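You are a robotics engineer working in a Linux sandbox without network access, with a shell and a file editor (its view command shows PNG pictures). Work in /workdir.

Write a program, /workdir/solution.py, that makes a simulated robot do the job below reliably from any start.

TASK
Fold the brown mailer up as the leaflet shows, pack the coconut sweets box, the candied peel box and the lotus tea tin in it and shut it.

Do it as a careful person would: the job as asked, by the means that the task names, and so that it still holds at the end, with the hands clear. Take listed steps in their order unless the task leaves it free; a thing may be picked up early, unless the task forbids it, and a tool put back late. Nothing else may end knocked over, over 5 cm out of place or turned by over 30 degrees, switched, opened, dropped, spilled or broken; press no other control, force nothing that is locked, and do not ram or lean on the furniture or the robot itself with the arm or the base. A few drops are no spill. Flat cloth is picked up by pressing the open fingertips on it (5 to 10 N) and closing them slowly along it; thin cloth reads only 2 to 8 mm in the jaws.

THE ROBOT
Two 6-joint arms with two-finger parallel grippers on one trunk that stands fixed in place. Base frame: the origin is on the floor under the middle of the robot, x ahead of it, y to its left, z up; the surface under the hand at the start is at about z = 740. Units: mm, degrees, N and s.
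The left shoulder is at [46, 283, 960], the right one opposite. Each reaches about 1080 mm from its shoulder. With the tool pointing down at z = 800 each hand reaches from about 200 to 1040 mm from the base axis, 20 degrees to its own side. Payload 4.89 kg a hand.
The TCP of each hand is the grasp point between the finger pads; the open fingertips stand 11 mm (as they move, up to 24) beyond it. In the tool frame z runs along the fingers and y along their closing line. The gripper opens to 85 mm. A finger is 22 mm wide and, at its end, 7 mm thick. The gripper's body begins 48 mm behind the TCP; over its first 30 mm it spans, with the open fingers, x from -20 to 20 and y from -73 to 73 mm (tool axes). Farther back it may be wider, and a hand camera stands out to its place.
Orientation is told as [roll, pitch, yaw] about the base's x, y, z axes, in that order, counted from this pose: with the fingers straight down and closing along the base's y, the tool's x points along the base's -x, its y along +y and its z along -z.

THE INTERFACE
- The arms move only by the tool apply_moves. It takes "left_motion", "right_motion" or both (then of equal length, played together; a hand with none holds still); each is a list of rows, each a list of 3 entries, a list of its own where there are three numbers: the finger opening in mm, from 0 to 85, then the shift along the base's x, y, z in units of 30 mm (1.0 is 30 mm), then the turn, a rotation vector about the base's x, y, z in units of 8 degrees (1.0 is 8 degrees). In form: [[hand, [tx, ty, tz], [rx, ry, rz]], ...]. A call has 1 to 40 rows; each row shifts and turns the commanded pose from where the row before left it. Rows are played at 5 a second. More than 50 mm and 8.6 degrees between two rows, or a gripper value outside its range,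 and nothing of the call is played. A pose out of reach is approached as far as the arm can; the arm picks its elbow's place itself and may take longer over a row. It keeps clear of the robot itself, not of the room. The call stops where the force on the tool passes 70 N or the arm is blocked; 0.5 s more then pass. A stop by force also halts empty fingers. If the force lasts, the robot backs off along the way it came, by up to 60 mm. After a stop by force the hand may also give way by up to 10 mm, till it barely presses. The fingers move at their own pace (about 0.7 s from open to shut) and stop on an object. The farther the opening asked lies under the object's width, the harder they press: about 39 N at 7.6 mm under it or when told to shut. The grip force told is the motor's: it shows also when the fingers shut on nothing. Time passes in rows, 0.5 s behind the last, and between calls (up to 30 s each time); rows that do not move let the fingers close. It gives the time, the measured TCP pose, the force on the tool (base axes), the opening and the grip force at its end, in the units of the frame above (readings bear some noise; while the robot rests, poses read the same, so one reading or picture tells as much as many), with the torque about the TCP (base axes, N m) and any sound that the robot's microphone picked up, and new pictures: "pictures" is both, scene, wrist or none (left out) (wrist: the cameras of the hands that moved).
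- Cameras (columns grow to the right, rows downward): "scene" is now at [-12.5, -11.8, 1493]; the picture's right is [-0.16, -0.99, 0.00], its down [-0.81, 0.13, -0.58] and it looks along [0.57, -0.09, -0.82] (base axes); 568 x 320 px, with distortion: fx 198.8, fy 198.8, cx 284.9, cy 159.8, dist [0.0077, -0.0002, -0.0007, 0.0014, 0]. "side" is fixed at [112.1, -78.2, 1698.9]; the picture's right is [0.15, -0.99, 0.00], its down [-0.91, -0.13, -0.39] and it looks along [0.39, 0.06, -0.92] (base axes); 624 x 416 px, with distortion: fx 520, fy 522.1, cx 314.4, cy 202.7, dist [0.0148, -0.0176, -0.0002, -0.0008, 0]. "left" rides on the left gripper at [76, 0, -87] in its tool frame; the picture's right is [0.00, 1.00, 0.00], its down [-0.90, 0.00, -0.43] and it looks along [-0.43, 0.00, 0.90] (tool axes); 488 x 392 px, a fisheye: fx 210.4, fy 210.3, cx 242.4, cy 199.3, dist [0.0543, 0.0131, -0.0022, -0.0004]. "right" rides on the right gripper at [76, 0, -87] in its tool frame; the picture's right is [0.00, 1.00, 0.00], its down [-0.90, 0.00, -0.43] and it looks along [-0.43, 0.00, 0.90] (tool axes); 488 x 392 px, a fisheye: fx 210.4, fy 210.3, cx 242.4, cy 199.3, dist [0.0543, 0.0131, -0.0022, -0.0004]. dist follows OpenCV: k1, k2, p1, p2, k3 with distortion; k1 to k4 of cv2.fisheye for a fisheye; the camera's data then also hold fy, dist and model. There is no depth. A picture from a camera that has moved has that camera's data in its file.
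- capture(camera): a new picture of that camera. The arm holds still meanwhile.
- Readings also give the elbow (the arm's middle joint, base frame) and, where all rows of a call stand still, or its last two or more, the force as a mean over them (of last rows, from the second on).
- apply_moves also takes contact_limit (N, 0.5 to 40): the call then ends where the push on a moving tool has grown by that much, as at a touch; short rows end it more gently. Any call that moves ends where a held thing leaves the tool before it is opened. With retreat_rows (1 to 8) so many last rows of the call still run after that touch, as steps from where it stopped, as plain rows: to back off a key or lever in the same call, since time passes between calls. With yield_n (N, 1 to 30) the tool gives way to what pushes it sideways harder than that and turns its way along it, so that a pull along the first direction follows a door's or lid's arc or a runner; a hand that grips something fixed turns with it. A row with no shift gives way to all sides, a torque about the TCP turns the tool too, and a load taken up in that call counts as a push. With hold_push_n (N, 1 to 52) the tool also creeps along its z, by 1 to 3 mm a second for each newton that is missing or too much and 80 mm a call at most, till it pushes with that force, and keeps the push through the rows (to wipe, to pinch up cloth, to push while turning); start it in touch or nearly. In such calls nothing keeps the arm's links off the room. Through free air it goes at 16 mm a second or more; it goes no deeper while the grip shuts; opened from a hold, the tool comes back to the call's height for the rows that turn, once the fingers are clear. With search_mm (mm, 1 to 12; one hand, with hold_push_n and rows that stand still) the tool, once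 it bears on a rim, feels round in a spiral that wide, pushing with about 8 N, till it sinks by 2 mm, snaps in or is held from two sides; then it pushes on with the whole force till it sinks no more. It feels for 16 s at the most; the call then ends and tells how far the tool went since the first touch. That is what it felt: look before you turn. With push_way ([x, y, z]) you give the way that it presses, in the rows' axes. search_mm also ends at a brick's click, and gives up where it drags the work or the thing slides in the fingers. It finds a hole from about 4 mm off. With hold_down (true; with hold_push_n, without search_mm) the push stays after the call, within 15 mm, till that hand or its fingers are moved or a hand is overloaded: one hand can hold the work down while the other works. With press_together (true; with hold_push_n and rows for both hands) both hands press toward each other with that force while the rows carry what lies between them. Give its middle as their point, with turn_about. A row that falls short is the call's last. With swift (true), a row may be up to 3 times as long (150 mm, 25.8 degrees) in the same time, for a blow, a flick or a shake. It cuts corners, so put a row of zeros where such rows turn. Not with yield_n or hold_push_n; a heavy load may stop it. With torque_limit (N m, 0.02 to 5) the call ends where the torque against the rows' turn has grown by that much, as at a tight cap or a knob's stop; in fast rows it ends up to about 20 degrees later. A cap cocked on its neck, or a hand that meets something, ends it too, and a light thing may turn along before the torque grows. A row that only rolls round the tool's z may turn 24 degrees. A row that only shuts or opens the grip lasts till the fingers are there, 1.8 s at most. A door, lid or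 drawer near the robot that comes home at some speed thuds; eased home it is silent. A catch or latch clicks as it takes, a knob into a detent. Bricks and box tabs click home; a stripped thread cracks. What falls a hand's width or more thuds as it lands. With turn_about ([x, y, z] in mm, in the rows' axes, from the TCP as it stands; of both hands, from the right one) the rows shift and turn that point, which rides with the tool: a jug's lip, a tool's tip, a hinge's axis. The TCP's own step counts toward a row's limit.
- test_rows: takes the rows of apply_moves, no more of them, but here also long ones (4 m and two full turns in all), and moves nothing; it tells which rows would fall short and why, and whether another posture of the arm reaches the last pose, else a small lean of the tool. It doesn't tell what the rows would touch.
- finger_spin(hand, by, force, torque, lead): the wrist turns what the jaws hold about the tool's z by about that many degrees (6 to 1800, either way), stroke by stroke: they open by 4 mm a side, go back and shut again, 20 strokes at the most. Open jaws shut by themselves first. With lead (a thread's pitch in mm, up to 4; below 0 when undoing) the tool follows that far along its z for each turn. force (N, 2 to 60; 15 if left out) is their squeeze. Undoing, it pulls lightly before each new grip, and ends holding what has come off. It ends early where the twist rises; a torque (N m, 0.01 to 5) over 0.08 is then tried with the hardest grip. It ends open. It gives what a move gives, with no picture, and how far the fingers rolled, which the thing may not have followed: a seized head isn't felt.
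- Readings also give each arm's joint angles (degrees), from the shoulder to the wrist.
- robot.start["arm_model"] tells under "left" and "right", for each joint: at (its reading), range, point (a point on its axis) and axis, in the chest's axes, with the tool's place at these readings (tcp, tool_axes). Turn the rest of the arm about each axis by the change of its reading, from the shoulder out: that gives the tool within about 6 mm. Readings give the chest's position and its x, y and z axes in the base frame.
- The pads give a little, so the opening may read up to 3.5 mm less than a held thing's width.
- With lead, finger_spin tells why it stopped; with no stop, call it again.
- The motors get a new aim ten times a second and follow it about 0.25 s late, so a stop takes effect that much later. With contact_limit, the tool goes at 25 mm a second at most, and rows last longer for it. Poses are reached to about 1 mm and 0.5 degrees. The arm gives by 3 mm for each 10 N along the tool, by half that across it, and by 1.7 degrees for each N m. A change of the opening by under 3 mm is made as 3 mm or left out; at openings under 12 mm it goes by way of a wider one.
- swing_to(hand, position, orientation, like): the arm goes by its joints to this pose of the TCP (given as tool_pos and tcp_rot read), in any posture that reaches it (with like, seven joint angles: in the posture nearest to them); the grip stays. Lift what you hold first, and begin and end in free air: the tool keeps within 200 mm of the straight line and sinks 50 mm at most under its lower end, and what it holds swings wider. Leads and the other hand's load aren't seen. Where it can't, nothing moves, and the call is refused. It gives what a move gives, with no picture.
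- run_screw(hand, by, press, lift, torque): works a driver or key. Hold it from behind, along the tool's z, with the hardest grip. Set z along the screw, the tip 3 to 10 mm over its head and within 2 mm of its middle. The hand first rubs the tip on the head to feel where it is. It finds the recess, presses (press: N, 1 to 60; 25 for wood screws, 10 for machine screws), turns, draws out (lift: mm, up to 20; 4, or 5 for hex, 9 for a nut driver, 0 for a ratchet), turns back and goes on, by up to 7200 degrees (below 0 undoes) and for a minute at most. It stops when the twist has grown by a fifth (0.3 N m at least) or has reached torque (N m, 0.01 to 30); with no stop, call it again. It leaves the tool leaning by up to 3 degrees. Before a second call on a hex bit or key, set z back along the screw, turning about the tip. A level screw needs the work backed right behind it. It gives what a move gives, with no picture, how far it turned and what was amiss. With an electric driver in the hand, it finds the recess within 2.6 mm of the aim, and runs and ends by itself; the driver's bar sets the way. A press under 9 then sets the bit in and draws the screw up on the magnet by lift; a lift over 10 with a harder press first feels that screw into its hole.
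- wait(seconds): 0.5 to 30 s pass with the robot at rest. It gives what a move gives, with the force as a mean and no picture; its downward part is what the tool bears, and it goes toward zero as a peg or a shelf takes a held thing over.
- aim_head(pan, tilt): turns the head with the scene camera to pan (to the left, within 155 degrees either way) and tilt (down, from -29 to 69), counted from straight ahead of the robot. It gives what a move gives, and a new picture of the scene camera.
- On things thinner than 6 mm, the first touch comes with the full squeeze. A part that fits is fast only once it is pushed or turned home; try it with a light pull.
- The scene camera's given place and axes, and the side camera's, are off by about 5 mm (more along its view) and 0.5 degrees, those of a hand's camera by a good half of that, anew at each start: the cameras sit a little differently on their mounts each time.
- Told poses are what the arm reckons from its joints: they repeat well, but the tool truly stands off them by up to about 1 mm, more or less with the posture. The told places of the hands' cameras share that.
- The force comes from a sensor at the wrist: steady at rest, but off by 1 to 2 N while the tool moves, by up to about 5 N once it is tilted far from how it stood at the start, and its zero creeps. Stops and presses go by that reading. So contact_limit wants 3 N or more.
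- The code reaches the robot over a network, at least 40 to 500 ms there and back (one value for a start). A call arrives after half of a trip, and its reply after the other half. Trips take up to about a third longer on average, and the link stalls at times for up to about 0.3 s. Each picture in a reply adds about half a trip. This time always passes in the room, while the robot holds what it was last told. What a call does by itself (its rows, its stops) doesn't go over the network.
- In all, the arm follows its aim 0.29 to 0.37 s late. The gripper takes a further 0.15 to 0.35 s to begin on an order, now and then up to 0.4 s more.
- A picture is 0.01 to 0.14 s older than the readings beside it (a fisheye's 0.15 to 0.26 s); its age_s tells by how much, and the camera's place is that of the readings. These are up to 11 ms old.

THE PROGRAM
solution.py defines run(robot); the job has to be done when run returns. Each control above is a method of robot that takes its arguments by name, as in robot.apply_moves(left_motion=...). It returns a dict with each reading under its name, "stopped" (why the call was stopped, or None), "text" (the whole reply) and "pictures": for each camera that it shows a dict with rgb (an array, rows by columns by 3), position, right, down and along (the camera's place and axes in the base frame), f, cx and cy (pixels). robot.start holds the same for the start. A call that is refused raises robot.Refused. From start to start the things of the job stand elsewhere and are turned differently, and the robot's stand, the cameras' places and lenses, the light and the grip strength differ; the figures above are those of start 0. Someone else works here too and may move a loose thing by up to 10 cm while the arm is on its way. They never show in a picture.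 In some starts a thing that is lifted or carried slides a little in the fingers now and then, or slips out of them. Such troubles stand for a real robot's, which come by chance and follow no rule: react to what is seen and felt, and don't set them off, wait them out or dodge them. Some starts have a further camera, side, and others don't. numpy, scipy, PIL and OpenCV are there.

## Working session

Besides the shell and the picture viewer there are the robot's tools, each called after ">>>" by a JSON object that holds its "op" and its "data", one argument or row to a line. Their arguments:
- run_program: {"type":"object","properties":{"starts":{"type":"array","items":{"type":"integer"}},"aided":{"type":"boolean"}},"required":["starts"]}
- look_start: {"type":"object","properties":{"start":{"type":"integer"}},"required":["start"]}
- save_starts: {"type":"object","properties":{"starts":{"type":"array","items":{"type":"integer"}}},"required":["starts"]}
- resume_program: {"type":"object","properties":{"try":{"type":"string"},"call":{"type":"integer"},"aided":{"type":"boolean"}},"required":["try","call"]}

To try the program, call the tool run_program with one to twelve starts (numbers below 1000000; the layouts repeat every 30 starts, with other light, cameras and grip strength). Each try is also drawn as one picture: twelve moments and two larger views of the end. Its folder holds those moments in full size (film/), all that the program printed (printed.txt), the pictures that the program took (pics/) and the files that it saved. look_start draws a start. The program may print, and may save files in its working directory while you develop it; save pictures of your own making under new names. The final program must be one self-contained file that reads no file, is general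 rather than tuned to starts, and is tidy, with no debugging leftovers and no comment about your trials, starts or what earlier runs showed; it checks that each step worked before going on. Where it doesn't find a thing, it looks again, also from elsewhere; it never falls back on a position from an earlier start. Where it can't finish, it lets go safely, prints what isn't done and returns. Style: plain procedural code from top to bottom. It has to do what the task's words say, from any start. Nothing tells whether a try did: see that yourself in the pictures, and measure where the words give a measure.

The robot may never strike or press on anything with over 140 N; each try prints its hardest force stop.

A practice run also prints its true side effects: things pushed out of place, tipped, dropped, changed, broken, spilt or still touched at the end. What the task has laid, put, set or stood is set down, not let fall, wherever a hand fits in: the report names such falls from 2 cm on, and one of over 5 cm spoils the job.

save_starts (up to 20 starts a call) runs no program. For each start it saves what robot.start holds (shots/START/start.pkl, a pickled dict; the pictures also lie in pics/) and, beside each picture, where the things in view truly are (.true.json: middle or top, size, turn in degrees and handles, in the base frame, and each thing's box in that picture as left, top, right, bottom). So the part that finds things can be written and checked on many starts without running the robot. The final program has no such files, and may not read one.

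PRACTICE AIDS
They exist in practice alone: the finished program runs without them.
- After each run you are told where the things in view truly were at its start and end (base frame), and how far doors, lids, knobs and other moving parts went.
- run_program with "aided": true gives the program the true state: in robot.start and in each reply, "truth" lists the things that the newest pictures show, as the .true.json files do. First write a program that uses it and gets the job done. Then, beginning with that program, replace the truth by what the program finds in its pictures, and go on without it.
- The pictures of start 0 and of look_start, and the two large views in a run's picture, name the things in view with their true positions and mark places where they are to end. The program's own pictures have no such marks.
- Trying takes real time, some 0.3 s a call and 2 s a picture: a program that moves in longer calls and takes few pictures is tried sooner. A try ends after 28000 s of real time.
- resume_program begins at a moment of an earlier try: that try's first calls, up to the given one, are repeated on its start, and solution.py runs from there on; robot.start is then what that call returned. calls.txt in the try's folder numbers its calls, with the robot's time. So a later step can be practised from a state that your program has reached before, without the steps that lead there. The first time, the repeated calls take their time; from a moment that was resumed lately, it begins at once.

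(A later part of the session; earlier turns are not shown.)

```bash
cd /workdir && cat src/p2_vision.py
```

```text
# ---------------------------------------------------------------- the mailer and the goods

CARD = 2.8
# panel: parent, the u or v of its hinge in the flat blank, the way that it folds, its outline
MIDDLE_PANELS = {
    'front': ('base', -49, -1, [(-49, 89.5), (-102.3, 89.5)]),
    'back': ('base', 49, 1, [(49, 89.5), (101, 89.5)]),
    'lid': ('back', 101, 1, [(101, 82), (196.5, 82)]),
    'tuck': ('lid', 196.5, 1, [(196.5, 77), (226, 77), (239, 71), (244, 57)])}
SIDE_PANELS = {
    'front ear': ('front', 89.5, [(-52, 89.5), (-52, 134.5), (-85, 134.5), (-99.5, 110), (-100.5, 89.5)]),
    'back ear': ('back', 89.5, [(52, 89.5), (52, 134.5), (84, 134.5), (99, 110), (100, 89.5)]),
    'wing': ('lid', 82, [(104, 82), (109, 99), (122, 112), (145, 126), (176, 126), (190, 82)]),
    'outer': ('base', 93, [(-50.5, 93), (50.5, 93), (50.5, 146.5), (-50.5, 146.5)]),
    'top': ('outer', 146.5, [(-47, 146.5), (47, 146.5), (47, 153.5), (-47, 153.5)]),
    'inner': ('top', 153.5, [(-46.5, 153.5), (46.5, 153.5), (44.5, 205), (-44.5, 205)])}

TIN, COCONUT, CANDIED = 'lotus tea tin', 'coconut sweets box', 'candied peel box'
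WORK_PLACE = (10, 410), (-350, 330)      # depth behind the table's edge, and left of its middle
GOODS = {TIN: (44, 44, 24), COCONUT: (70, 36, 22), CANDIED: (66, 36, 20)}      # length, width, height


def list_panels():
    """name: (parent, a point of the hinge, its axis, points round the panel's outline)."""
    def outline(corners):
        corners = np.array(corners, float)
        sides = [np.linspace(a, b, 1 + int(np.linalg.norm(b - a) / 5), endpoint=False)
                 for a, b in zip(corners, np.roll(corners, -1, 0))]
        return np.pad(np.vstack(sides), ((0, 0), (0, 1)))

    panels = {'base': (None, None, None, outline([(-49, 93), (49, 93), (49, -93), (-49, -93)]))}
    for name, (parent, u, way, half) in MIDDLE_PANELS.items():
        panels[name] = (parent, np.array([u, 0, CARD / 2]), np.array([0, -way, 0]),
                        outline(half + [(a, -b) for a, b in half[::-1]]))
    for side in HAND:
        for name, (parent, v, corners) in SIDE_PANELS.items():
            panels[name, side] = (parent if parent in panels else (parent, side), np.array([0, v * side, CARD / 2]),
                                  np.array([side, 0, 0]), outline([(a, b * side) for a, b in corners]))
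    return panels


PANELS = list_panels()


def mailer_faces(frame, folds):
    """The outlines of both faces of every panel, in the base frame."""
    placed, faces = {'base': (np.eye(3), np.zeros(3))}, []
    for name, (parent, hinge, axis, outline) in PANELS.items():
        if parent:
            R, shift = placed[parent]
            fold = cv2.Rodrigues(axis * np.radians(folds.get(name, 0)))[0]
            placed[name] = R @ fold, shift + R @ (hinge - fold @ hinge)
        R, shift = placed[name]
        faces += [(outline + [0, 0, z]) @ R.T + shift for z in (0, CARD)]
    return np.split(to_base(np.vstack(faces), frame), np.cumsum([len(f) for f in faces[:-1]]))


# ---------------------------------------------------------------- pictures

def project(picture, points, mount=None):
    """Where points show in a hand camera's picture. mount: how that camera is off (mm, degrees)."""
    mount = S.mount[picture.side] if mount is None else mount
    seen = ((points - picture.position) @ picture.axes - mount[:3]) @ cv2.Rodrigues(np.radians(mount[3:]))[0]
    radius = np.hypot(seen[..., 0], seen[..., 1]) + 1e-9
    angle = np.arctan2(radius, seen[..., 2])
    bent = angle * np.polyval([*picture.dist[::-1], 1], angle ** 2)
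    return seen[..., :2] * (bent / radius)[..., None] * picture.focus + picture.centre


def sample(image, pixels):
    """The image at these pixels; NaN outside it."""
    return cv2.remap(image, pixels.astype(np.float32), None, cv2.INTER_LINEAR, borderValue=(np.nan,) * 3)


def grid(frame, us, vs, z):
    return to_base(np.stack(np.broadcast_arrays(us[:, None], vs[None, :], z), -1), frame)


def take_picture(side):
    """A hand camera's picture, with its warmth (log red/blue) and lightness against the table's."""
    raw = S.robot.capture(camera=HAND[side])['pictures'][HAND[side]]
    picture = SimpleNamespace(side=side, position=np.array(raw['position']), dist=np.array(raw['dist']),
                              axes=np.column_stack([raw['right'], raw['down'], raw['along']]),
                              focus=np.array([raw['f'], raw['fy']]), centre=np.array([raw['cx'], raw['cy']]) - 0.5)
    rgb = cv2.GaussianBlur(raw['rgb'].astype(np.float32), (0, 0), 0.6) + 2
    warmth, light = np.log(rgb[..., 0] / rgb[..., 2]), np.log(rgb[..., 1])
    top = project(picture, grid(S.table, np.arange(20., 380, 6), np.arange(-330., 320, 6), 0))
    warmths, lights = sample(warmth, top), sample(light, top)
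    lit = lights > np.nanpercentile(lights, 90) - 1.2
    bare = lit & (np.abs(warmths - np.percentile(warmths[lit], 25)) < 0.08)
    picture.warmth, picture.light = warmth - np.median(warmths[bare]), light - np.median(lights[bare])
    picture.brown = (rgb[..., 0] - rgb[..., 2] * np.exp(np.median(warmths[bare]) + 0.24)) / np.exp(np.median(lights[bare]))
    rows, columns = np.indices(light.shape)
    off_lens = np.hypot(columns - raw['cx'], rows - raw['cy']) > 1.08 * raw['f']
    fingers = cv2.dilate(((picture.light < -1.1) & (np.abs(picture.warmth) < 0.35)).astype(np.uint8), np.ones((5, 5))) > 0
    picture.hidden = np.where(off_lens | fingers, np.float32(np.nan), np.float32(0))
    return picture


def seen_from_above(pictures, shade, points):
    """The mean of shade(picture) at these points over the pictures that show them; else NaN."""
    views = np.array([sample(shade(p).astype(np.float32) + p.hidden, project(p, points)) for p in pictures])
    count = np.isfinite(views).sum(0)
    return np.where(count, np.nansum(views, 0) / np.maximum(count, 1), np.nan).astype(np.float32)


def best_match(image, stencil, turns):
    """Where (row, column, turn, score) an image answers best to stencil(turn); NaN counts as 0."""
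    image, best = np.nan_to_num(image), (0, 0, 0, -np.inf)
    for turn in turns:
        score = cv2.filter2D(image, -1, stencil(turn).astype(np.float32), borderType=cv2.BORDER_CONSTANT)
        if score.max() > best[3]:
            best = (*np.unravel_index(score.argmax(), score.shape), turn, score.max())
    return best


def contrast_stencil(inside, around):
    return inside / inside.sum() - around / around.sum()


# ---------------------------------------------------------------- finding the mailer

def outline_errors(picture, faces, mount, reach):
    """Compare the model's outline with the picture's edges between card and anything else.

    Gives the model points whose edge was found, their outward normals, the edges' pixels,
    and how many points lie on the visible outline at all.
    """
    pixels = [project(picture, face, mount) for face in faces]
    mask = np.zeros(picture.light.shape, np.float32)
    for under, upper in zip(pixels[::2], pixels[1::2]):
        for face in (under, (under + upper) / 2, upper):
            cv2.fillPoly(mask, [np.round(face * 16).astype(np.int32)], 1, shift=4)
    along = np.vstack([np.roll(face, -1, 0) - np.roll(face, 1, 0) for face in pixels])
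    normal = along[:, ::-1] * [1, -1] / (np.linalg.norm(along, axis=1)[:, None] + 1e-9)
    pixels = np.vstack(pixels)
    ends = sample(mask, pixels[:, None] + normal[:, None] * np.array([-3, -1.2, 1.2, 3])[:, None])
    normal[ends[:, 0] < ends[:, 3]] *= -1
    rim = (ends[:, 0] + ends[:, 1] + ends[:, 2] + ends[:, 3] > 1.5) & (np.minimum(ends[:, :2].max(1), ends[:, 2:].max(1)) < 0.2)
    rim = np.flatnonzero(rim & np.isfinite(sample(picture.hidden, pixels[:, None])[:, 0]))
    if not len(rim):
        return rim, normal[rim], pixels[rim], 0
    steps = np.arange(-reach - 2, reach + 2.1, 0.5)
    brown = sample(picture.brown + picture.hidden, pixels[rim, None] + normal[rim, None] * steps[:, None])
    drop = brown[:, 2:-6] - brown[:, 6:-2]
    drop = np.where((brown[:, :-8] > 0.03) & (brown[:, 8:] < 0) & (drop > 0.08), drop, 0)
    peak = (drop * (1 - 0.5 * np.abs(steps[4:-4]) / reach)).argmax(1)
    weight = drop ** 2 * (np.abs(np.arange(drop.shape[1]) - peak[:, None]) <= 3)
    found = weight.sum(1) > 0
    offset = (weight @ steps[4:-4])[found] / weight.sum(1)[found]
    index = rim[found]
    return index, normal[index], pixels[index] + normal[index] * offset[:, None], len(rim)


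def fit_mailer(pictures, frame, loose, calibrate=False):
    """Fit the mailer's place, the loose folds ({name: spread}) and perhaps the cameras' mounts.

    Gives the frame, the folds, the mounts and the share of the outline that then lies on an edge.
    """
    def unpack(values):
        mounts = dict(zip(HAND, values[-12:].reshape(2, 6))) if calibrate else S.mount
        return Frame(*values[:3]), {**S.folds, **dict(zip(loose, values[3:]))}, mounts

    def misses(values, edges):
        frame, folds, mounts = unpack(values)
        points = np.vstack(mailer_faces(frame, folds))
        return np.concatenate([((project(p, points[index], mounts[p.side]) - pixels) * normal).sum(1)
                               for p, (index, normal, pixels, _) in zip(pictures, edges)])

    guess = np.array([*frame, *(S.folds.get(name, 0) for name in loose), *[0] * 12 * calibrate], float)
    spread = np.array([20, 20, 8, *loose.values(), *[2.5, 2.5, 2.5, 0.25, 0.25, 0.25] * 2 * calibrate], float)
    values = guess.copy()
    for reach in (14, 14, 10, 7, 5, 3, 3):
        frame, folds, mounts = unpack(values)
        faces = mailer_faces(frame, folds)
        edges = [outline_errors(p, faces, mounts[p.side], reach) for p in pictures]
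        miss = misses(values, edges)
        slope = np.column_stack([(misses(values + 0.1 * e, edges) - miss) / 0.1 for e in np.eye(len(values))])
        change = np.zeros(len(values))
        for _ in range(4):
            weight = 0.3 / (1 + ((miss + slope @ change) / (reach / 3)) ** 2) ** 2
            change = -np.linalg.solve(slope.T * weight @ slope + np.diag(spread ** -2),
                                      slope.T * weight @ miss + (values - guess) / spread ** 2)
        values += change
    share = (np.abs(miss + slope @ change) < 1.5).sum() / max(100, sum(edge[3] for edge in edges))
    return (*unpack(values), share)


def search_mailer(pictures, turns):
    """A rough place of the mailer as it is folded now, by the card that lies flat or low."""
    us, vs = np.arange(-100., 480, 4), np.arange(-420., 420, 4)
    card = seen_from_above(pictures, lambda p: (p.warmth > 0.26) & (p.warmth < 1), grid(S.table, us, vs, CARD))

    def stencil(turn):
        inside = np.zeros((141, 141), np.uint8)
        for face in mailer_faces(Frame(0, 0, turn), S.folds):
            cv2.fillPoly(inside, [np.round(face[:, 1::-1] / 4 + 70).astype(np.int32)], 1)
        return contrast_stencil(inside, cv2.dilate(inside, np.ones((13, 13))) - inside)

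    row, column, turn, _ = best_match(card, stencil, turns)
    return on_table(us[row], vs[column])._replace(turn=S.table.turn + turn)


def find_table_edge(pictures):
    """The front edge: the first straight step in colour on the way from the blank to the robot."""
    us, vs = np.arange(-260., -40), np.arange(-260., 260, 4)
    best = None
    for turn in np.arange(-4, 4.1, 0.25):
        frame = S.frame._replace(turn=turn)
        points, steps = grid(frame, us, vs, 0), []
        for picture in pictures:
            if to_frame(picture.position, frame)[0] > -40:
                pixels = project(picture, points)
                bare = picture.hidden + np.where(picture.warmth > 0.24, np.float32(np.nan), np.float32(0))
                colour = np.dstack([sample(picture.light + bare, pixels), 4 * sample(picture.warmth, pixels)])
                steps.append(np.minimum(np.linalg.norm(colour[4:] - colour[:-4], axis=2), 0.4))
        steps = np.hstack(steps)
        strength = np.nansum(steps, 1) / np.maximum(np.isfinite(steps).sum(1), steps.shape[1] / 3)
        row = strength.argmax()
        if best is None or strength[row] > best[0]:
            near = np.maximum(strength - 0.6 * strength[row], 0) * (np.abs(np.arange(len(strength)) - row) < 6)
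            best = strength[row], Frame(*to_base((near @ us[2:-2] / near.sum(), 0, 0), frame)[:2], turn)
    return best[1]


def find_housings(pictures):
    """The blue caps of the tall filter housings to the right, as points in the base frame."""
    us, vs = np.arange(0., 420, 3), np.arange(-620., -150, 3)
    blue = seen_from_above(pictures, lambda p: p.warmth < -0.7, grid(S.table, us, vs, 134))
    radius = np.hypot(*np.indices((25, 25)) - 12) * 3
    caps = []
    for _ in range(3):
        row, column, _, score = best_match(blue, lambda _: contrast_stencil(radius < 24, abs(radius - 33) < 4), [0])
        if score > 0.35:
            caps.append(to_base((us[row], vs[column], 134), S.table))
        cv2.circle(blue, (int(column), int(row)), 18, 0, -1)
    return caps


# ---------------------------------------------------------------- finding the goods

def find_good(name, pictures, frame, us, vs, packed=False):
    """Where this good lies within the ranges us, vs of the frame, by its top face; or None."""
    length, width, height = GOODS[name]

    def colour(picture):
        if name == CANDIED:
            return np.clip((picture.warmth - (1.05 if packed else 0.75)) / 0.3, 0, 1)
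        pale = (picture.light + (0.9 if packed else -0.05)) / 0.25
        return np.clip((0.4 - picture.warmth) / 0.12, 0, 1) * np.clip(pale, 0, 1)

    def stencil(turn, toward_camera):
        def outside(shift):
            local = (np.indices((73, 73)).transpose(1, 2, 0) * 1.5 - 54 - shift) @ rot('z', turn)[:2, :2]
            if name == TIN:
                return np.linalg.norm(local, axis=2) - 20.5
            return (np.abs(local) - [length / 2, width / 2]).max(2)
        beyond = np.min([outside(toward_camera * k) for k in (0, 0.5, 1)], 0)
        return contrast_stencil(np.clip(0.5 - outside(0) / 1.5, 0, 1), np.clip(4.5 - abs(beyond - 6) / 1.5, 0, 1))

    us, vs, turns, sides = np.arange(*us, 1.5), np.arange(*vs, 1.5), range(0, 180, 10), np.zeros(2)
    for _ in range(2):
        image = seen_from_above(pictures, colour, grid(frame, us, vs, height + CARD * packed))
        row, column, turn, score = best_match(image, lambda t: stencil(t, sides), [0] if name == TIN else turns)
        place = np.array([us[row], vs[column], height])
        ray = min((to_frame(p.position, frame) - place for p in pictures), key=np.linalg.norm)
        sides, turns = ray[:2] * height / (ray[2] + height), np.arange(turn - 10, turn + 11, 2)
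        us, vs = us[max(row - 45, 0):row + 46], vs[max(column - 45, 0):column + 46]
    S.score = score
    return Frame(*to_base(place, frame)[:2], frame.turn + turn) if score > 0.62 else None


# ---------------------------------------------------------------- looking

def survey():
    """Find blank, table edge, housings and goods, and learn how the hand cameras sit."""
    S.frame = Frame(0, 0, 0)
    for x in (640, 540, 740):
        move({s: [shifted(here(s), dz=max(0, 270 - here(s).p[2])), tip((x, 150 * s, 290), axes(), 85, rows=3)]
              for s in HAND})
        pictures = look(*HAND)
        blank, _, _, share = fit_mailer(pictures, search_mailer(pictures, range(-48, 49, 4)), {})
        if share > 0.6:
            break
    require(share > 0.6, 'the blank was not found')
    for _ in range(3):
        S.frame, pictures = blank._replace(turn=0), []
        for u, v, z, yaw in ((150, 150, 270, 0), (60, 120, 240, -90), (60, 150, 240, 0)):
            move({s: tip((u, v * s, z), axes(yaw=yaw * s), 85) for s in HAND})
            pictures += look(*HAND)
        blank, _, S.mount, share = fit_mailer(pictures, search_mailer(pictures[-2:], range(-48, 49, 4)), {}, True)
        if share > 0.85:
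            break
    require(share > 0.6, 'the blank was not found')
    S.frame = blank
    S.table = find_table_edge(pictures)
    S.housings = find_housings(pictures)
    if S.housings:
        S.table = on_table(0, np.median(to_frame(S.housings, S.table)[:, 1]) + 378)
    for name in GOODS:
        S.goods[name] = find_good(name, pictures, S.table, *WORK_PLACE) or search_table(name)
        require(S.goods[name], f'the {name} was not found')


def look(*sides):
    wait(0.5)
    return [take_picture(s) for s in sides]


def find_mailer(sides):
    """Bring the mailer's frame and its open folds up to date from these hands' cameras."""
    pictures = look(*sides)
    loose = {name: 6 for name in ('back', 'front') if 0 < S.folds.get(name, 0) != 90}
    if S.folds.get('back'):
        loose.update({'lid': 6, 'tuck': 10, ('wing', LEFT): 12, ('wing', RIGHT): 12})
    frame, folds, _, share = fit_mailer(pictures, S.frame, loose)
    if share < 0.6:
        turns = S.frame.turn - S.table.turn + np.arange(-40, 41, 4)
        frame, folds, _, share = max((frame, folds, _, share), fit_mailer(pictures, search_mailer(pictures, turns), loose),
                                     key=lambda fit: fit[3])
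    S.share = share
    require(share > 0.4, 'the mailer does not look as it should')
    S.frame, S.seen = frame, folds
```

```bash
cd /workdir && cat src/p3_steps.py
```

```text
# ---------------------------------------------------------------- holding and moving the mailer

AT_EDGE = 67, -20       # there the front wall of the flat blank overhangs the table


def outlook(side):
    """A pose clear of the raised lid from which this hand's camera sees the whole mailer."""
    return tip((10, 160 * side, 215), axes(back=-10), gap=60)


def inspect(*sides):
    """Raise these hands, look at the mailer and bring its place and folds up to date."""
    move({s: [shifted(here(s), dz=max(0, 170 - here(s).p[2])), outlook(s)._replace(rows=3)]
          for s in sides})
    find_mailer(sides)


def require(done, what):
    if not done:
        raise Trouble(what)


def slide_blank(goal):
    """Slide the flat blank to the goal, one fingertip on each of its side flaps."""
    for _ in range(6):
        inspect(LEFT, RIGHT)
        off = to_frame(to_base((0, 0, 0), S.frame), goal)
        if abs(off[0]) < 2.5 and abs(off[1]) < 8 and abs(S.frame.turn - goal.turn) < 1.5:
            return
        flaps = {s: tip((0, 125 * s, CARD), axes()) for s in HAND}
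        move({s: shifted(flaps[s], dz=60) for s in HAND})
        press(flaps, 5.5)
        pressing = {s: here(s) for s in HAND}
        S.frame = goal
        move(pressing, step=3.5, turn=1.5)
        move({s: shifted(pressing[s], dz=20) for s in HAND}, step=6)
    raise Trouble('the blank would not slide to the edge of the table')


def hold_front_wall(side):
    """This hand pinches the front wall near its own end, leaning away from the other hand."""
    grip = tip((-49, 49 * side, 22), axes(left=22 * side, yaw=-90 * side))
    move({side: [shifted(grip, -4, 25 * side, 70, gap=34), shifted(grip, -4, gap=34)]}, step=30)
    move({side: [shifted(grip, -2), shifted(grip, rows=2)]})
    require(1.5 < reading(side, 'finger_gap') < 7, 'the front wall is not in the jaws')


def release_front_wall(side):
    grip = here(side)
    move({side: [shifted(grip, gap=34), shifted(grip, -4, gap=34),
                 shifted(grip, -4, 25 * side, 70, gap=34)]}, step=30)


def carry_mailer(side, goal):
    """The hand that holds the mailer slides it to the goal."""
    grip = here(side)
    S.frame = goal
    move({side: shifted(grip, dz=0.5)}, step=15)
    move({side: grip})


# ---------------------------------------------------------------- folding
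# A crease keeps about 0.6 of the deepest angle that it is held at, so each is folded too far.

def fold_back_wall():
    """Raise back wall and lid. The front wall overhangs the table, so the blank can be rocked."""
    lever = to_frame(to_base((0, 0, 0), S.table), S.frame)[0] + 93.5

    def on_overhang(z, lean, rows=1):
        return tip((-93.5, 25, z), axes(lean, 0, -90), 85, (0, -42.5), rows)

    def on_base(z, rows=1):
        return tip((-8, 25, z), axes(4, 0, -90), 85, (0, 42.5), rows)

    def on_flap(z):
        return tip((0, 168, z), axes(0, 15, -90), 60, (11, 0))

    def under_tuck(angle):
        c, s = cos_sin(angle)
        under = np.interp(angle, [8, 15, 75, 105, 148], [24, 28, 22, 14, 7])
        R = rot('z', np.interp(angle, [60, 110], [22, 0])) @ axes(0, -np.interp(angle, [100, 150], [45, 15]), -90)
        return tip((49 + 169 * c + under * s, -63, max(12, 1.4 + 169 * s - under * c)), R)

    def behind_wall(angle, radius):
        c, s = cos_sin(angle)
        return tip((49 + radius * c + 1.4 * s, -40, 1.4 + radius * s - 1.4 * c), axes(15, 0, -90), 0, (0, -7))

    move({LEFT: [on_overhang(40, -20), on_overhang(12, -20)],
          RIGHT: [shifted(under_tuck(8), 20, -60, 40), shifted(under_tuck(8), 20, -50)]})
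    move({LEFT: on_overhang(CARD - 0.29 * lever, -21)}, step=4)
    move({RIGHT: under_tuck(8)}, step=20)
    move({LEFT: [on_overhang(CARD - 0.15 * lever, -9, 4), on_base(-6, 5)]})
    move({RIGHT: [under_tuck(a) for a in (*range(20, 91, 10), *range(80, 39, -10))]}, step=20)
    move({LEFT: [on_base(30), on_flap(30), on_flap(12)]})
    move({LEFT: on_flap(-5)}, step=6)
    move({RIGHT: [under_tuck(a) for a in range(50, 131, 10)]
          + [behind_wall(130, 150), behind_wall(132, 100), behind_wall(134, 44)]}, step=16)
    move({RIGHT: [behind_wall(a, 44) for a in (146, 152, 158)]}, step=4)
    wait(6)
    move({RIGHT: [behind_wall(*at) for at in ((140, 44), (120, 50), (120, 120), (100, 150), (75, 150))]},
         step=20)
    move({RIGHT: shifted(here(RIGHT), 20, -130, 30), LEFT: on_flap(60)})
    S.folds['back'] = 81


def fold_front_wall():
    """The right hand holds the base down; the left one lifts the overhanging wall from below."""
    def on_base(z):
        return tip((10, -52, z), axes(-17), 50, (11, 0))

    def on_wall(angle):
        c, s = cos_sin(angle)
        R = axes(np.interp(angle, [0, 60, 140], [-18, -25, -35]), 0, -175)
        radius, beyond = (53.3, np.interp(angle, [0, 65], [16, 13])) if angle < 65 else (41, 0)
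        point = np.array([-49 - radius * c - 1.4 * s, 60, 1.4 + radius * s - 1.4 * c])
        return tip(point + beyond * R[:, 2], R, 0, (11, 0))

    aside = tip((-30, -180, 200), axes(), 50)
    move({RIGHT: [aside, aside, on_base(60), on_base(12)],
          LEFT: [tip((-30, 180, 150), axes(yaw=-80)), tip((-60, 180, 100), axes(yaw=-90)),
                 tip((-110, 100, 50), axes(-15, 0, -175)), shifted(on_wall(0), -15, 0, 40)]})
    move({RIGHT: on_base(-8), LEFT: shifted(on_wall(0), -7, 0, -2)}, step=10)
    move({LEFT: [on_wall(a) for a in range(0, 61, 10)]}, step=6)
    move({LEFT: [on_wall(a) for a in (*range(70, 141, 10), 147)]}, step=8)
    wait(8)
    move({LEFT: [on_wall(a) for a in range(130, 69, -10)]}, step=10)
    move({LEFT: shifted(here(LEFT), -20, 0, 60), RIGHT: on_base(70)}, step=20)
    move({LEFT: tip((-50, 180, 150), axes(yaw=-90)), RIGHT: aside})
    S.folds['front'] = 80


def fold_ears(side):
    """Sweep the two ears of this side in over the base."""
    def back_ear(angle, u, v, z=16):
        return tip((u, v * side, z), axes(np.interp(angle, [45, 110], [0, -20]),
                                          np.interp(angle, [45, 100, 150], [37, 28, 23]) * side, -90 * side))

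    def front_ear(angle, u, v, z=16):
        return tip((u, v * side, z), axes(0, np.interp(angle, [90, 150], [30, 15]) * side))

    sweep = [back_ear(*at) for at in ((0, 79, 118), (20, 63, 124), (45, 40, 120), (70, 27, 111), (90, 20, 100),
                                      (110, 18, 89), (130, 19, 77), (140, 22, 70))]
    move({side: [back_ear(0, 90, 190, 90), back_ear(0, 90, 170, 30), back_ear(0, 90, 118)]}, step=30)
    move({side: sweep}, step=6)
    wait(3)
    move({side: sweep[6:3:-1] + [back_ear(80, 15, 125, 25), back_ear(80, 0, 160, 80)]}, step=12)
    sweep = [front_ear(*at) for at in ((0, -61, 118), (20, -53, 120), (45, -39, 119), (70, -27, 109),
                                       (90, -22, 98), (110, -17, 92), (130, -14, 81), (150, -18, 68))]
    move({side: [front_ear(0, -76, 150, 80), front_ear(0, -76, 118)]}, step=30)
    move({side: sweep}, step=6)
    wait(3)
    move({side: sweep[6:3:-1] + [front_ear(80, -22, 125, 25), front_ear(80, -22, 160, 80)]}, step=12)
    S.folds['back ear', side] = S.folds['front ear', side] = 85


def square_back_wall(side):
    """Hold the lid upright for a while, so that the back ears lie low enough for the side walls."""
    def behind_lid(angle):
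        c, s = cos_sin(angle)
        return tip((49 + 170 * c + 1.4 * s, 55 * side, 1.4 + 170 * s - 1.4 * c),
                   axes(30, 0, -90 * side), 0, (0, -7 * side))

    way = [tip((60, 190 * side, 200), axes(yaw=-45 * side)), tip((130, 140 * side, 220), axes(30, 0, -90 * side))]
    move({side: way + [shifted(behind_lid(70), dz=50), behind_lid(70)]})
    move({side: [behind_lid(a) for a in (80, 88, 93)]}, step=15)
    wait(5)
    move({side: [behind_lid(84), behind_lid(72)]}, step=15)
    move({side: way[::-1]})


def finger_edge(side, v, z, gap, lean, outer, rows=1):
    """The pose with the inner edge of the outer or the inner fingertip at v, z on this side."""
    return tip((0, v * side, z), axes(0, lean * side), gap, (0, (side if outer else -side) * gap / 2), rows)


def on_inner_wall(angle, radius):
    """Where (v, z) the upper face of the inner wall is once it has turned over by this angle."""
    c, s = cos_sin(angle)
    top_c, top_s = cos_sin(min(0.68 * angle, 90))
    return 93 - 7 * top_s - radius * s + 1.4 * c, 54.9 + 7 * top_c + radius * c + 1.4 * s


def raise_side_wall(side):
    """The holding hand rolls the mailer to lift the flap; this hand raises it and bends it over."""
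    def rolled(pose, angle):
        R, pivot = rot('x', angle * side), np.array([0, -93 * side, 1.4])
        return Pose(pivot + R @ (pose.p - pivot), R @ pose.R, pose.gap)

    def under_flap(angle):
        c, s = cos_sin(angle)
        lean = np.interp(angle, [0, 25, 90], [42, 28, 10])
        lean_c, lean_s = cos_sin(lean)
        return finger_edge(side, 93 + 114.5 * c + 1.4 * s - 15 * lean_s, 1.4 + 114.5 * s - 1.4 * c - 15 * lean_c,
                           30, lean, True)

    def bending(angle):
        v, z = on_inner_wall(angle, 34)
        return finger_edge(side, v - 3 * cos_sin(angle)[1], z, 30, np.interp(angle, [0, 90], [10, 0]), True)

    grip, first = here(-side), rolled(under_flap(0), 10)
    move({-side: rolled(grip, 10), side: shifted(first, 0, 15 * side, 70)}, step=30)
    move({side: shifted(first, 0, 15 * side, -5)}, step=30)
    move({side: [rolled(under_flap(a), 10 - a / 3) for a in (0, 10, 20, 30)],
          -side: [rolled(grip, 10 - a / 3) for a in (0, 10, 20, 30)]}, step=8)
    move({side: [under_flap(a) for a in range(40, 91, 10)]}, step=12)
    move({side: [bending(a) for a in range(15, 106, 15)]}, step=8)
    wait(3)
    move({side: [bending(75), bending(45), finger_edge(side, 100, 105, 30, 10, True),
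                 finger_edge(side, 150, 115, 30, 25, True)]}, step=15)


def lock_side_wall(side):
    """Roll the inner wall down over the ears and pinch the double wall till its tab is in the slot."""
    move({side: [finger_edge(side, 150, z, 58, 45, False) for z in (115, 85)]}, step=30)
    move({side: [finger_edge(side, v, z, 58, 45, False) for v, z in ((125, 86), (93, 90), on_inner_wall(50, 36))]},
         step=10)
    S.clicked = False
    for angle, radius, lean, gap in ((70, 36, 40, 58), (90, 36, 33, 58), (105, 37, 22, 52), (120, 39, 12, 46),
                                     (135, 42, 4, 40), (150, 45, 0, 33)):
        move({side: finger_edge(side, *on_inner_wall(angle, radius), gap, lean, False, 3)}, step=8)
    for gap, z in ((24, 13), (17, 13.5), (11, 14), (4, 14)):
        move({side: finger_edge(side, 94.6 - max(gap, 10) / 2 - gap / 2, z, gap, 0, False, 4)})
    move({side: [tip((0, 89.5 * side, 14), axes(), 30, rows=5), tip((0, 89.5 * side, 80), axes(), 30)]}, step=20)
    S.folds['outer', side], S.folds['top', side], S.folds['inner', side] = 90, 81, 98
    S.folds['front'] = S.folds['back'] = S.folds['back ear', side] = S.folds['front ear', side] = 90


def fold_wing(side):
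    """The far hand steadies the lid by its top edge while this one sweeps the wing in."""
    def on_wing(angle):
        c, s = cos_sin(angle)
        normal = np.array([c, s * side, 0])
        R = axes(np.interp(angle, [0, 90, 150], [0, -12, -20]), np.interp(angle, [0, 90, 150], [28, 20, 5]) * side)
        corner = np.abs(normal @ R)[:2] @ [11, 7]
        return tip(np.array([50 - 34 * s, (82 + 34 * c) * side, 108]) + normal * (1.4 + corner), R)

    grip = tip((50, -30 * side, 130), axes(0, -18 * side, 90 * side))
    above = shifted(grip, 0, -25 * side, 78, gap=44)
    move({-side: [tip((0, -170 * side, 230), axes(yaw=45 * side), 44), above],
          side: [tip((40, 200 * side, 200), axes(left=10 * side)), shifted(on_wing(0), 24, 25 * side, 50)]})
    move({-side: shifted(grip, gap=44), side: shifted(on_wing(0), 24)}, step=25)
    require(1.5 < set_gap(-side, 0) < 7, 'the lid is not in the jaws')
    move({side: [on_wing(a) for a in (*range(0, 151, 15), 162)]}, step=7)
    wait(6)
    move({side: [on_wing(a) for a in (140, 115, 90, 80)] + [shifted(on_wing(80), -20, 50 * side, 60)]}, step=12)
    set_gap(-side, 44)
    move({-side: above, side: tip((-30, 230 * side, 230), axes())}, step=30)
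    S.folds['wing', side] = 94


def hold_side_wall():
    grip = tip((-18, -89.3, 33), axes(-20), 9)
    move({RIGHT: [tip((-50, -170, 140), axes(-10), 34), shifted(grip, -16, 0, 45, gap=34)]})
    move({RIGHT: shifted(grip, gap=34)}, step=20)
    require(7 < set_gap(RIGHT, 3) < 13, 'the side wall is not in the jaws')


def release_side_wall():
    set_gap(RIGHT, 34)
    move({RIGHT: shifted(here(RIGHT), -16, 0, 45)}, step=25)


def crease_tuck_flap():
    """Pinch the tuck flap and tip it forward. It is left springy, so that it jams the lid shut."""
    grip = tip((50, 25, 161), axes(0, 15, -90))

    def bent(pitch, lid_back):
        R, (c, s) = rot('y', -pitch), cos_sin(lid_back)
        hinge = np.array([49.5 + 95.6 * s + 0.12 * lid_back, 0, 53.4 + 95.6 * c])
        return Pose(hinge + R @ (grip.p - [49.5, 0, 149]), R @ grip.R, 0)

    move({LEFT: [tip((0, 170, 240), axes(yaw=-45), 34), shifted(grip, 0, 15, 50, gap=34)]})
    move({LEFT: shifted(grip, gap=34)}, step=25)
    require(1.5 < set_gap(LEFT, 0) < 7, 'the tuck flap is not in the jaws')
    move({LEFT: [bent(pitch, pitch / 10) for pitch in (*range(10, 71, 10), 76)]}, turn=6)
    move({LEFT: [bent(76, back) for back in (14, 20, 25)]}, step=4)
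    wait(5)
    move({LEFT: [bent(70, 12), bent(60, 0)]}, step=8, turn=6)
    set_gap(LEFT, 30)
    grip = here(LEFT)
    move({LEFT: [shifted(grip, *(-55 * grip.R[:, 2])), tip((-10, 40, 235), axes(0, 15, -90), 30)]}, step=25)
    S.folds['tuck'] = 56


def shut_lid():
    """The left hand brings lid and tuck flap down; a right finger on the rim leads the flap in."""
    def on_rim(u, z, v=48):
        return tip((u, -v, z), axes(-10, -26), 0, (-11, 0))

    def on_tuck(angle, off=1.4):
        c, s = cos_sin(angle)
        return tip((49.5 - 33 * s + off * c, 28, 149 + 33 * c + off * s), axes(42, 0, -90), 46, (0, -23))

    def on_lid(angle, gap, lean, off=1.4, rows=1):
        c, s = cos_sin(angle)
        return tip((49.5 - 50 * s + off * c, 28, 53.4 + 50 * c + off * s), axes(lean, 0, -90), gap, (0, gap / 2), rows)

    move({RIGHT: on_rim(-38, 75),
          LEFT: [tip((20, 130, 240), axes(10, 0, -90), 46), shifted(on_tuck(50), 10, 0, 45), on_tuck(50, 10)]}, step=30)
    require(not move({RIGHT: on_rim(-38, 48)}, step=3, contact_limit=5), 'the finger missed the front rim')
    move({RIGHT: shifted(here(RIGHT), dz=-4)})
    move({LEFT: [on_tuck(a) for a in (55, 65, 75, 85, 95, 105, 118)] + [on_lid(0, 46, 42)]}, step=4)
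    move({LEFT: [on_lid(a, 46, 42 - a) for a in (10, 20, 30, 40, 48, 54)]}, step=6, turn=4)
    move({LEFT: [on_lid(55, 51, -10, rows=2), on_lid(56, 58, -6, rows=2), on_lid(57, 68, -3, rows=2),
                 on_lid(58, 72, 0, rows=2)]}, turn=4)
    require(move({LEFT: [on_lid(a, 72, 0) for a in (64, 70, 74)]}, step=3, contact_limit=20), 'the lid jams')
    move({RIGHT: [on_rim(-40, 61, 58), on_rim(-52, 63, 90), on_rim(-80, 100, 140)]}, step=8)
    require(move({LEFT: [on_lid(a, 72, 0) for a in (80, 86, 90, 94)]}, step=3, contact_limit=20), 'the lid jams')
    move({LEFT: on_lid(94, 72, 0, -3.6)}, step=2)
    wait(8)
    move({LEFT: [on_lid(a, 72, 0) for a in (90, 80, 70)] + [shifted(on_lid(70, 72, 0), dz=50)]}, step=5)
    S.folds['lid'] = S.folds['tuck'] = 90
```

```bash
cd /workdir && cat src/p4_goods.py && cat dev/mk.py dev/debug.py dev/logs.sh
```

```text
# ---------------------------------------------------------------- handling the goods

Grasp = namedtuple('Grasp', 'side place turn lean along width')
# the grip for packing (lean, shift along the good) and where it is set down and pushed to (u, v, v)
PACKING = {TIN: (20, 0, 20, -26, -51), COCONUT: (10, 0, 3, 30, 54), CANDIED: (10, -16, 3, -5, -5)}


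def grasp_pose(grasp, place, turn, z, gap, rows=1):
    """The hand's pose with the grasped good's middle at this place and its underside at z."""
    heading = rot('z', turn - S.frame.turn)
    point = to_frame((place.x, place.y, TABLE_Z + z + 3.5 + 11 * abs(cos_sin(grasp.lean)[1])), S.frame)
    pose = tip(point + heading @ [grasp.along, 0, 0], heading @ axes(-grasp.lean), grasp.width)
    return pose._replace(gap=gap, rows=rows)


def hand_points(pose):
    """Points on the outside of fingers, knuckles, body and camera, in the base frame."""
    half, reach = pose.gap / 2, finger_reach(pose.gap)
    fingers = [(x, y * s, z) for s in HAND for width, y, z in (
        (11, half, reach), (11, half + 8, reach), (8, half + 15, reach - 12), (11, half + 21, reach - 26),
        (14, half + 31, reach - 48), (18, 52 + half / 2, -50), (18, 66 + 0.4 * half, -68)) for x in (-width, 0, width)]
    body = [(x, y, z) for y in (-22, 22) for x, z in ((-56, -85), (-56, -120), (62, -94), (81, -85), (100, -113))]
    return to_base(np.array(fingers + body) @ pose.R.T + pose.p, S.frame)


def distance_to_block(points, frame, low, high):
    local = to_frame(points, frame)
    return np.linalg.norm(np.maximum(0, np.maximum(low - local, local - high)), axis=1).min()


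def clearance(points, but):
    """How far these points stay from all that stands on the table, but for one good."""
    blocks = [(S.table, (-100, 360, 0), (500, 600, 35)), (S.table, (-100, 440, 0), (500, 600, 120)),    # next table
              (S.table, (383, -235, 0), (600, 235, 20)), (S.table, (420, -235, 0), (600, 235, 90))]    # leaflet
    blocks += [(Frame(*cap[:2], S.table.turn), (-27, -29, 0), (27, 29, 136)) for cap in S.housings]
    for name, place in S.goods.items():
        if name != but and name not in S.packed:
            size = np.array(GOODS[name])
            blocks.append((place, size * [-0.5, -0.5, 0], size * [0.5, 0.5, 1]))
    if S.folds.get('back'):
        blocks += [(S.frame, (-52, -95, 0), (52, 95, 57)), (S.frame, (44, -128, 54), (58, 128, 200))]
    return min(distance_to_block(points, *block) for block in blocks)


def plan_grasp(name, packing):
    """The plainest grasp with room for the hand, and that room. For packing the grip is given."""
    place, (length, width, _) = S.goods[name], GOODS[name]
    side = LEFT if to_frame((place.x, place.y, 0), S.table)[1] > 0 else RIGHT
    if name == TIN:
        ways = [(turn, width) for turn in range(-135, 136, 15)]
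    else:
        ways = [(wrap(place.turn + k), length if k % 180 else width) for k in range(0, 360, 180 if packing else 90)]
    grips = [PACKING[name][:2]] if packing else [(lean, 0) for lean in (0, -12, 12, -24, 24)]
    grasps = [Grasp(side, place, turn, lean, along, across)
              for turn, across in ways if abs(turn) <= 140 for lean, along in grips]
    rooms = [clearance(np.vstack([hand_points(grasp_pose(g, place, g.turn, z, min(g.width + 20, 85)))
                                  for z in (0, 20, 40)]), name) for g in grasps]
    best = np.argmax([min(room, 14) - abs(g.turn) / 60 - abs(g.lean) / 12 - 4 * (g.width > width)
                      for g, room in zip(grasps, rooms)])
    return grasps[best], rooms[best]


def rise(side, z):
    move({side: shifted(here(side), dz=max(0, z - here(side).p[2]))})


def search_table(name):
    """Look over the whole work place for a good, from several sides."""
    for depth, left in ((290, 200), (170, 230), (400, 150)):
        for side in HAND:
            rise(side, 250)
        move({s: tip(to_frame(to_base((depth, left * s, 260), S.table), S.frame), axes(), 85) for s in HAND})
        found = find_good(name, look(*HAND), S.table, *WORK_PLACE)
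        if found:
            return found


def pick_up(name, packing):
    """Look at the good from above, grasp it and lift it. Gives the grasp, or None if it got away."""
    for _ in range(5):
        grasp, room = plan_grasp(name, packing)
        if packing and room < 4:
            return None
        side, opening = grasp.side, min(grasp.width + 20, 85)
        rise(side, 170)
        move({side: grasp_pose(grasp, grasp.place, grasp.turn, 150, opening)})
        found = find_good(name, look(side), grasp.place, (-70, 70), (-70, 70))
        S.goods[name] = found or search_table(name)
        require(S.goods[name], f'the {name} was not found')
        turned = 0 if name == TIN else wrap(S.goods[name].turn - grasp.place.turn, 180)
        if found and np.hypot(found.x - grasp.place.x, found.y - grasp.place.y) < 6 and abs(turned) < 8:
            break
    else:
        return None
    grasp = grasp._replace(place=found, turn=grasp.turn + turned)
    move({side: grasp_pose(grasp, found, grasp.turn, 32, opening)}, step=35)
    if move({side: grasp_pose(grasp, found, grasp.turn, 0, opening)}, step=5, contact_limit=6):
        if abs(set_gap(side, 0) - grasp.width) < 5:
            if move({side: grasp_pose(grasp, found, grasp.turn, 34, 0)}, step=15, carrying=True):
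                return grasp
    set_gap(side, opening)
    return None


def holding(grasp):
    return abs(reading(grasp.side, 'finger_gap') - grasp.width) < 6


def set_down(grasp, place, turn, floor, slack):
    """Lower the good till it touches the floor and open. False if it meets something higher up."""
    side = grasp.side
    touching = grasp_pose(grasp, place, turn, floor, 0)
    move({side: shifted(touching, dz=-2)}, step=4, carrying=True, contact_limit=4)
    if holding(grasp) and here(side).p[2] - touching.p[2] > 14:
        return False
    set_gap(side, min(grasp.width + slack, 85))
    return True


def room_from_folding(name, place):
    """How far a good at this place stays from where blank, flaps and fingers will sweep."""
    size = np.array(GOODS[name]) / 2
    corners = to_base([(a * size[0], b * size[1], 10) for a in (-1, 0, 1) for b in (-1, 0, 1)], place)
    room = min(distance_to_block(corners, S.table, *block) for block in (
        ((0, -240, 0), (185, 200, 30)), ((60, -195, 0), (185, 280, 30)), ((0, -188, 0), (350, 150, 30))))
    for share in np.linspace(0, 1, 5):
        blank = Frame(*(np.array(S.frame) * (1 - share) + np.array(on_table(*AT_EDGE)) * share))
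        room = min(room, distance_to_block(np.vstack(mailer_faces(blank, {})), place, -size, size))
    return room


def parking_place(name):
    """A free place near the good where it is out of the way and can be taken for packing."""
    now, size = S.goods[name], np.array(GOODS[name]) / 2

    def merit(place):
        grasp = Grasp(LEFT, place, place.turn, *PACKING[name][:2], GOODS[name][1])
        corners = to_base([(a * size[0], b * size[1], 10) for a in (-1, 0, 1) for b in (-1, 0, 1)], place)
        room = clearance(np.vstack([hand_points(grasp_pose(grasp, place, place.turn, 0, grasp.width + 20)), corners]), name)
        if not S.folds and room > 0:
            room = min(room, room_from_folding(name, place))
        return min(room, 18) - np.hypot(place.x - now.x, place.y - now.y) / 40

    return max((on_table(depth, left) for depth in range(190, 361, 17) for left in (-262, -245, -228, 200, 230, 260)),
               key=merit)


def move_aside(name):
    """Lay a good, lengthwise to the robot, where it is out of the way and easy to take."""
    for _ in range(6):
        grasp = pick_up(name, packing=False)
        if not grasp:
            continue
        side, goal = grasp.side, parking_place(name)
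        turn = goal.turn + (0 if grasp.width == GOODS[name][1] else -90 * side)
        turn = grasp.turn if name == TIN and abs(grasp.turn) < 30 else turn
        depth, left = to_frame((grasp.place.x, grasp.place.y, 0), S.table)[:2]
        inward = on_table(min(depth, 330), np.clip(left, -235, 250))
        if move({side: [grasp_pose(grasp, inward, grasp.turn, 34, 0), grasp_pose(grasp, goal, turn, 34, 0),
                        grasp_pose(grasp, goal, turn, 14, 0)]}, step=25, carrying=True) and holding(grasp):
            set_down(grasp, goal, turn, 0, 16)
            S.goods[name] = goal
        set_gap(side, min(grasp.width + 16, 85))
        rise(side, 170)
        S.goods[name] = find_good(name, look(side), S.goods[name], (-70, 70), (-70, 70)) or search_table(name)
        require(S.goods[name], f'the {name} was not found')
        if np.hypot(S.goods[name].x - goal.x, S.goods[name].y - goal.y) < 15:
            return
    raise Trouble(f'the {name} could not be moved aside')


def look_inside(side):
    """From above the lid: where in the mailer's frame each good lies in it (u, v, turn)."""
    rise(side, 170)
    move({side: [outlook(side), tip((45, 0, 235), axes(), 60)]})
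    pictures, inside = look(side), {}
    for name in GOODS:
        found = find_good(name, pictures, S.frame, (-50, 51), (-87, 88), packed=True)
        if found:
            inside[name] = (*to_frame((found.x, found.y, 0), S.frame)[:2], found.turn - S.frame.turn)
    move({side: outlook(side)})
    return inside


def nudge(side, name, u, v, goal):
    """Push a good along the mailer's floor towards a side wall with the shut fingers."""
    way, R = np.sign(goal - v), axes(-PACKING[name][0])
    reach = way * (GOODS[name][1] / 2 + 7.5)
    start = v - reach - 8 * way
    move({side: [tip((u - 10, start, 85), R), tip((u, start, 62), R, rows=3), tip((u, start, 34), R)]}, step=20)
    if move({side: tip((u, start, 15), R)}, step=5, contact_limit=5):
        move({side: [tip((u, goal - reach, 15), R), tip((u, goal - reach - 6 * way, 15), R)]}, step=6)
    move({side: [shifted(here(side), dz=50), tip((u - 20, start, 95), R)]}, step=25)


def pack(name):
    """Take a good from the table and lay it in its place in the mailer."""
    _, _, u, v, final_v = PACKING[name]
    for _ in range(8):
        if plan_grasp(name, packing=True)[1] < 4:
            move_aside(name)
        grasp = pick_up(name, packing=True)
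        if not grasp:
            continue
        side = grasp.side

        def at(u, v, z, turn=S.frame.turn, gap=0):
            return grasp_pose(grasp, Frame(*to_base((u, v, 0), S.frame)[:2], 0), turn, z, gap)

        lies = to_frame((grasp.place.x, grasp.place.y, 0), S.frame)
        if (move({side: [at(min(lies[0], 200), 240 * side, 40, grasp.turn), at(-20, 240 * side, 40), at(-15, 150 * side, 72),
                         at(u - 14, v, 72), at(u, v, 61), at(u, v, 30)]}, step=22, carrying=True) and holding(grasp)
                and set_down(grasp, Frame(*to_base((u, v, 0), S.frame)[:2], 0), S.frame.turn, CARD, 7)):
            move({side: [at(u, v, 56, gap=grasp.width + 7), at(u - 12, v, 82, gap=grasp.width + 7)]}, step=25)
            if final_v != v:
                nudge(side, name, u, v, final_v)
            move({side: tip((-30, 150 * side, 110), axes(-10), 60)})
        inside = look_inside(side)
        if name in inside:
            S.packed[name] = inside[name]
            return
        S.goods[name] = search_table(name)
        require(S.goods[name], f'the {name} was not found')
    raise Trouble(f'the {name} could not be packed')
"""mk.py [final] [from RUN STAGE] [to STAGE]"""
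import sys,glob
a=sys.argv[1:]; s=''.join(open(f).read() for f in sorted(glob.glob('/workdir/src/p*.py')))
if 'final' not in a:
    res='None'
    if 'from' in a:
        i=a.index('from'); d=glob.glob(f'/workdir/runs/{a[i+1]}*')[0]; res=open(f'{d}/state{a[i+2]}.txt').read(); print('resume',d.split('/')[-1],'call',eval(res)[1])
    s+=open('/workdir/dev/debug.py').read()+f"_RESUME = {res}\n_LAST = {a[a.index('to')+1] if 'to' in a else 99}\n"
compile(s,'solution','exec'); open('/workdir/solution.py','w').write(s)


# ======================= development only
import sys, pickle, base64, traceback, inspect as _I
_D = SimpleNamespace(calls=0, truth={}, pics=0, rec=[])
_KEY = {'front': 'FW', 'back': 'BW', 'lid': 'L', 'tuck': 'TF', 'front ear': 'FE', 'back ear': 'BE', 'wing': 'LW', 'outer': 'OW', 'top': 'WT', 'inner': 'IW'}
def _short(n): return _KEY[n] if isinstance(n, str) else 'RL'[n[1] > 0] + _KEY[n[0]]
def _where():
    skip = ('move', 'call', '_where', 'run', 'set_gap', 'wait', 'look', 'take_picture', '<listcomp>', '_wrapped', 'rise')
    out = []; f = sys._getframe()
    while f:
        if f.f_globals is globals() and f.f_code.co_name not in skip and f.f_code.co_name[0] != '_': out.append(f'{f.f_code.co_name}:{f.f_lineno}')
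        f = f.f_back
    return '<'.join(out[:2])
def _angles(names=None):
    A = {''.join(w[0] for w in n.split()[2:]).upper(): t['now'] for n, t in _D.truth.items() if 'now' in t and 'mailer' in n}
    return {k: v for k, v in A.items() if not names or k in names}
def _tframe():
    t = _D.truth.get('brown mailer')
    return Frame(t['centre'][0], t['centre'][1], wrap(t['yaw'] + 90)) if t else None
def _state():
    t = _tframe(); s = ' '.join(f'{k}={v:.0f}' for k, v in sorted(_angles().items()) if abs(v) > 4)
    if t: s += f' box{np.round(to_frame((t.x, t.y, 0), S.frame)[:2]).astype(int).tolist()},{t.turn - S.frame.turn:.0f}'
    return s.replace(', ', ',')
class _Proxy:
    def __init__(s, robot): s.robot = robot; s.start = robot.start; s.Refused = robot.Refused
    def __getattr__(s, name):
        def call(**k):
            r = getattr(s.robot, name)(**k); _D.calls += 1
            if r.get('truth'): _D.truth = {t['name']: t for t in r['truth']}
            if name == 'capture': _D.pics += 1; return r
            F = {h[0]: np.round(np.array(r[h + '_contact_force']) @ rot('z', S.frame.turn)).astype(int).tolist() for h in ('left', 'right')}
            notes = [l[:110] for l in r['text'].split('\n') if 'heard' in l or 'out of reach' in l]
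            if r['stopped']: notes.append('STOP ' + r['stopped'][:75])
            line = f"{_D.calls} t{r['t']:.0f} {_where()} {F} g{r['left_finger_gap']},{r['right_finger_gap']} {_state()} {' '.join(notes)}".replace(', ', ',').replace("'", '')
            _D.full.write(line + '\n')
            if notes or max(np.linalg.norm(f) for f in F.values()) > 32: print('   ', line)
            return r
        return call
def _dump(): return pickle.dumps({k: _plain(v) for k, v in vars(S).items() if k not in ('robot', 'reply')})
def _plain(v):
    if isinstance(v, Frame): return ('F', *map(float, v))
    if isinstance(v, Pose): return ('P', *v)
    if isinstance(v, dict): return {k: _plain(x) for k, x in v.items()}
    return v
def _rich(v):
    if isinstance(v, tuple) and v and isinstance(v[0], str) and v[0] in 'FP': return (Frame if v[0] == 'F' else Pose)(*v[1:])
    if isinstance(v, dict): return {k: _rich(x) for k, x in v.items()}
    return v
_fm, _fg = find_mailer, find_good
def find_mailer(sides, *a, **k):
    before, pre = S.frame, _dump()
    try: return _fm(sides, *a, **k)
    finally:
        t, A = _tframe(), _angles(); d = to_frame((S.frame.x, S.frame.y, 0), before)
        _D.rec.append(dict(kind='mailer', pics=list(range(_D.pics - len(sides), _D.pics)), state=pre, truth=_D.truth, where=_where()))
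        seen = ' '.join(f"{_short(n)}={v:.0f}/{A.get(_short(n), np.nan):.0f}" for n, v in getattr(S, 'seen', {}).items() if v != S.folds.get(n, 0))
        print(f"  look {_D.calls} {_where().split('<')[-1]} sh{getattr(S, 'share', 0):.2f} moved({d[0]:.1f},{d[1]:.1f},{S.frame.turn - before.turn:.1f})"
              + (f" err({S.frame.x - t.x:.1f},{S.frame.y - t.y:.1f},{S.frame.turn - t.turn:.1f})" if t else '') + ' ' + seen.replace('/nan', ''))
def find_good(name, pictures, frame, us, vs, packed=False, **k):
    r = _fg(name, pictures, frame, us, vs, packed, **k); t = _D.truth.get(name)
    _D.rec.append(dict(kind='good', name=name, pics=list(range(_D.pics - len(pictures), _D.pics)), state=_dump(), truth=_D.truth, args=(tuple(frame), us, vs, packed)))
    s = f"  {name[:4]} {_D.calls} {_where().split('<')[0]} sc{S.score:.2f}"
    if r: s += f" at{np.round(to_frame((r.x, r.y, 0), S.frame if packed else S.table)[:2]).astype(int).tolist()},{wrap(r.turn, 180):.0f}"
    if r and t: s += f" err({r.x - t['centre'][0]:.1f},{r.y - t['centre'][1]:.1f},{0 if name == TIN else wrap(r.turn - t['yaw'], 180):.0f}) z{t['centre'][2] - 740:.0f} tilt{t.get('tilt')}"
    if not r and t: s += f" MISSED true{np.round(to_frame(t['centre'], S.frame if packed else S.table)).astype(int).tolist()} tilt{t.get('tilt')}"
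    if r or not packed or (t and np.abs(to_frame(t['centre'], S.frame)[:2]).max() < 90): print(s.replace(', ', ','))
    return r
def run(robot):
    sys.stdout = open('log.txt', 'w', buffering=1); _D.full = open('full.txt', 'w', buffering=1)
    try:
        begin(_Proxy(robot)); first = 0
        if _RESUME:
            first, _D.calls, blob = _RESUME
            vars(S).update({k: _rich(v) for k, v in pickle.loads(base64.b64decode(blob)).items()})
        for i, stage in list(enumerate(STAGES))[first:_LAST + 1]:
            print(f'STAGE {i} {stage.__name__} call {_D.calls} t={S.reply.get("t")}')
            open(f'state{i}.txt', 'w').write(repr((i, _D.calls, base64.b64encode(_dump()).decode())))
            stage()
            if i == 0: print('  table', np.round(S.table, 1), 'blank', np.round(S.frame, 1), _tframe(), len(S.housings), {s: np.round(m, 1).tolist() for s, m in S.mount.items()})
        print('DONE', _state())
    except Exception:
        print('FAILED', _state()); print(''.join(traceback.format_exc().splitlines(True)[-7:]))
    pickle.dump(_D.rec, open('rec.pkl', 'wb'))
    sys.stdout.close(); sys.stdout = sys.__stdout__
# logs.sh N [pattern]: logs of the last N runs
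cd /workdir; for r in $(ls -d runs/* | tail -$1); do echo "== $r"; if [ -n "$2" ]; then grep -E "$2" $r/log.txt; else cat $r/log.txt; fi | cut -c1-${W:-200}; done; date +%H:%M
```

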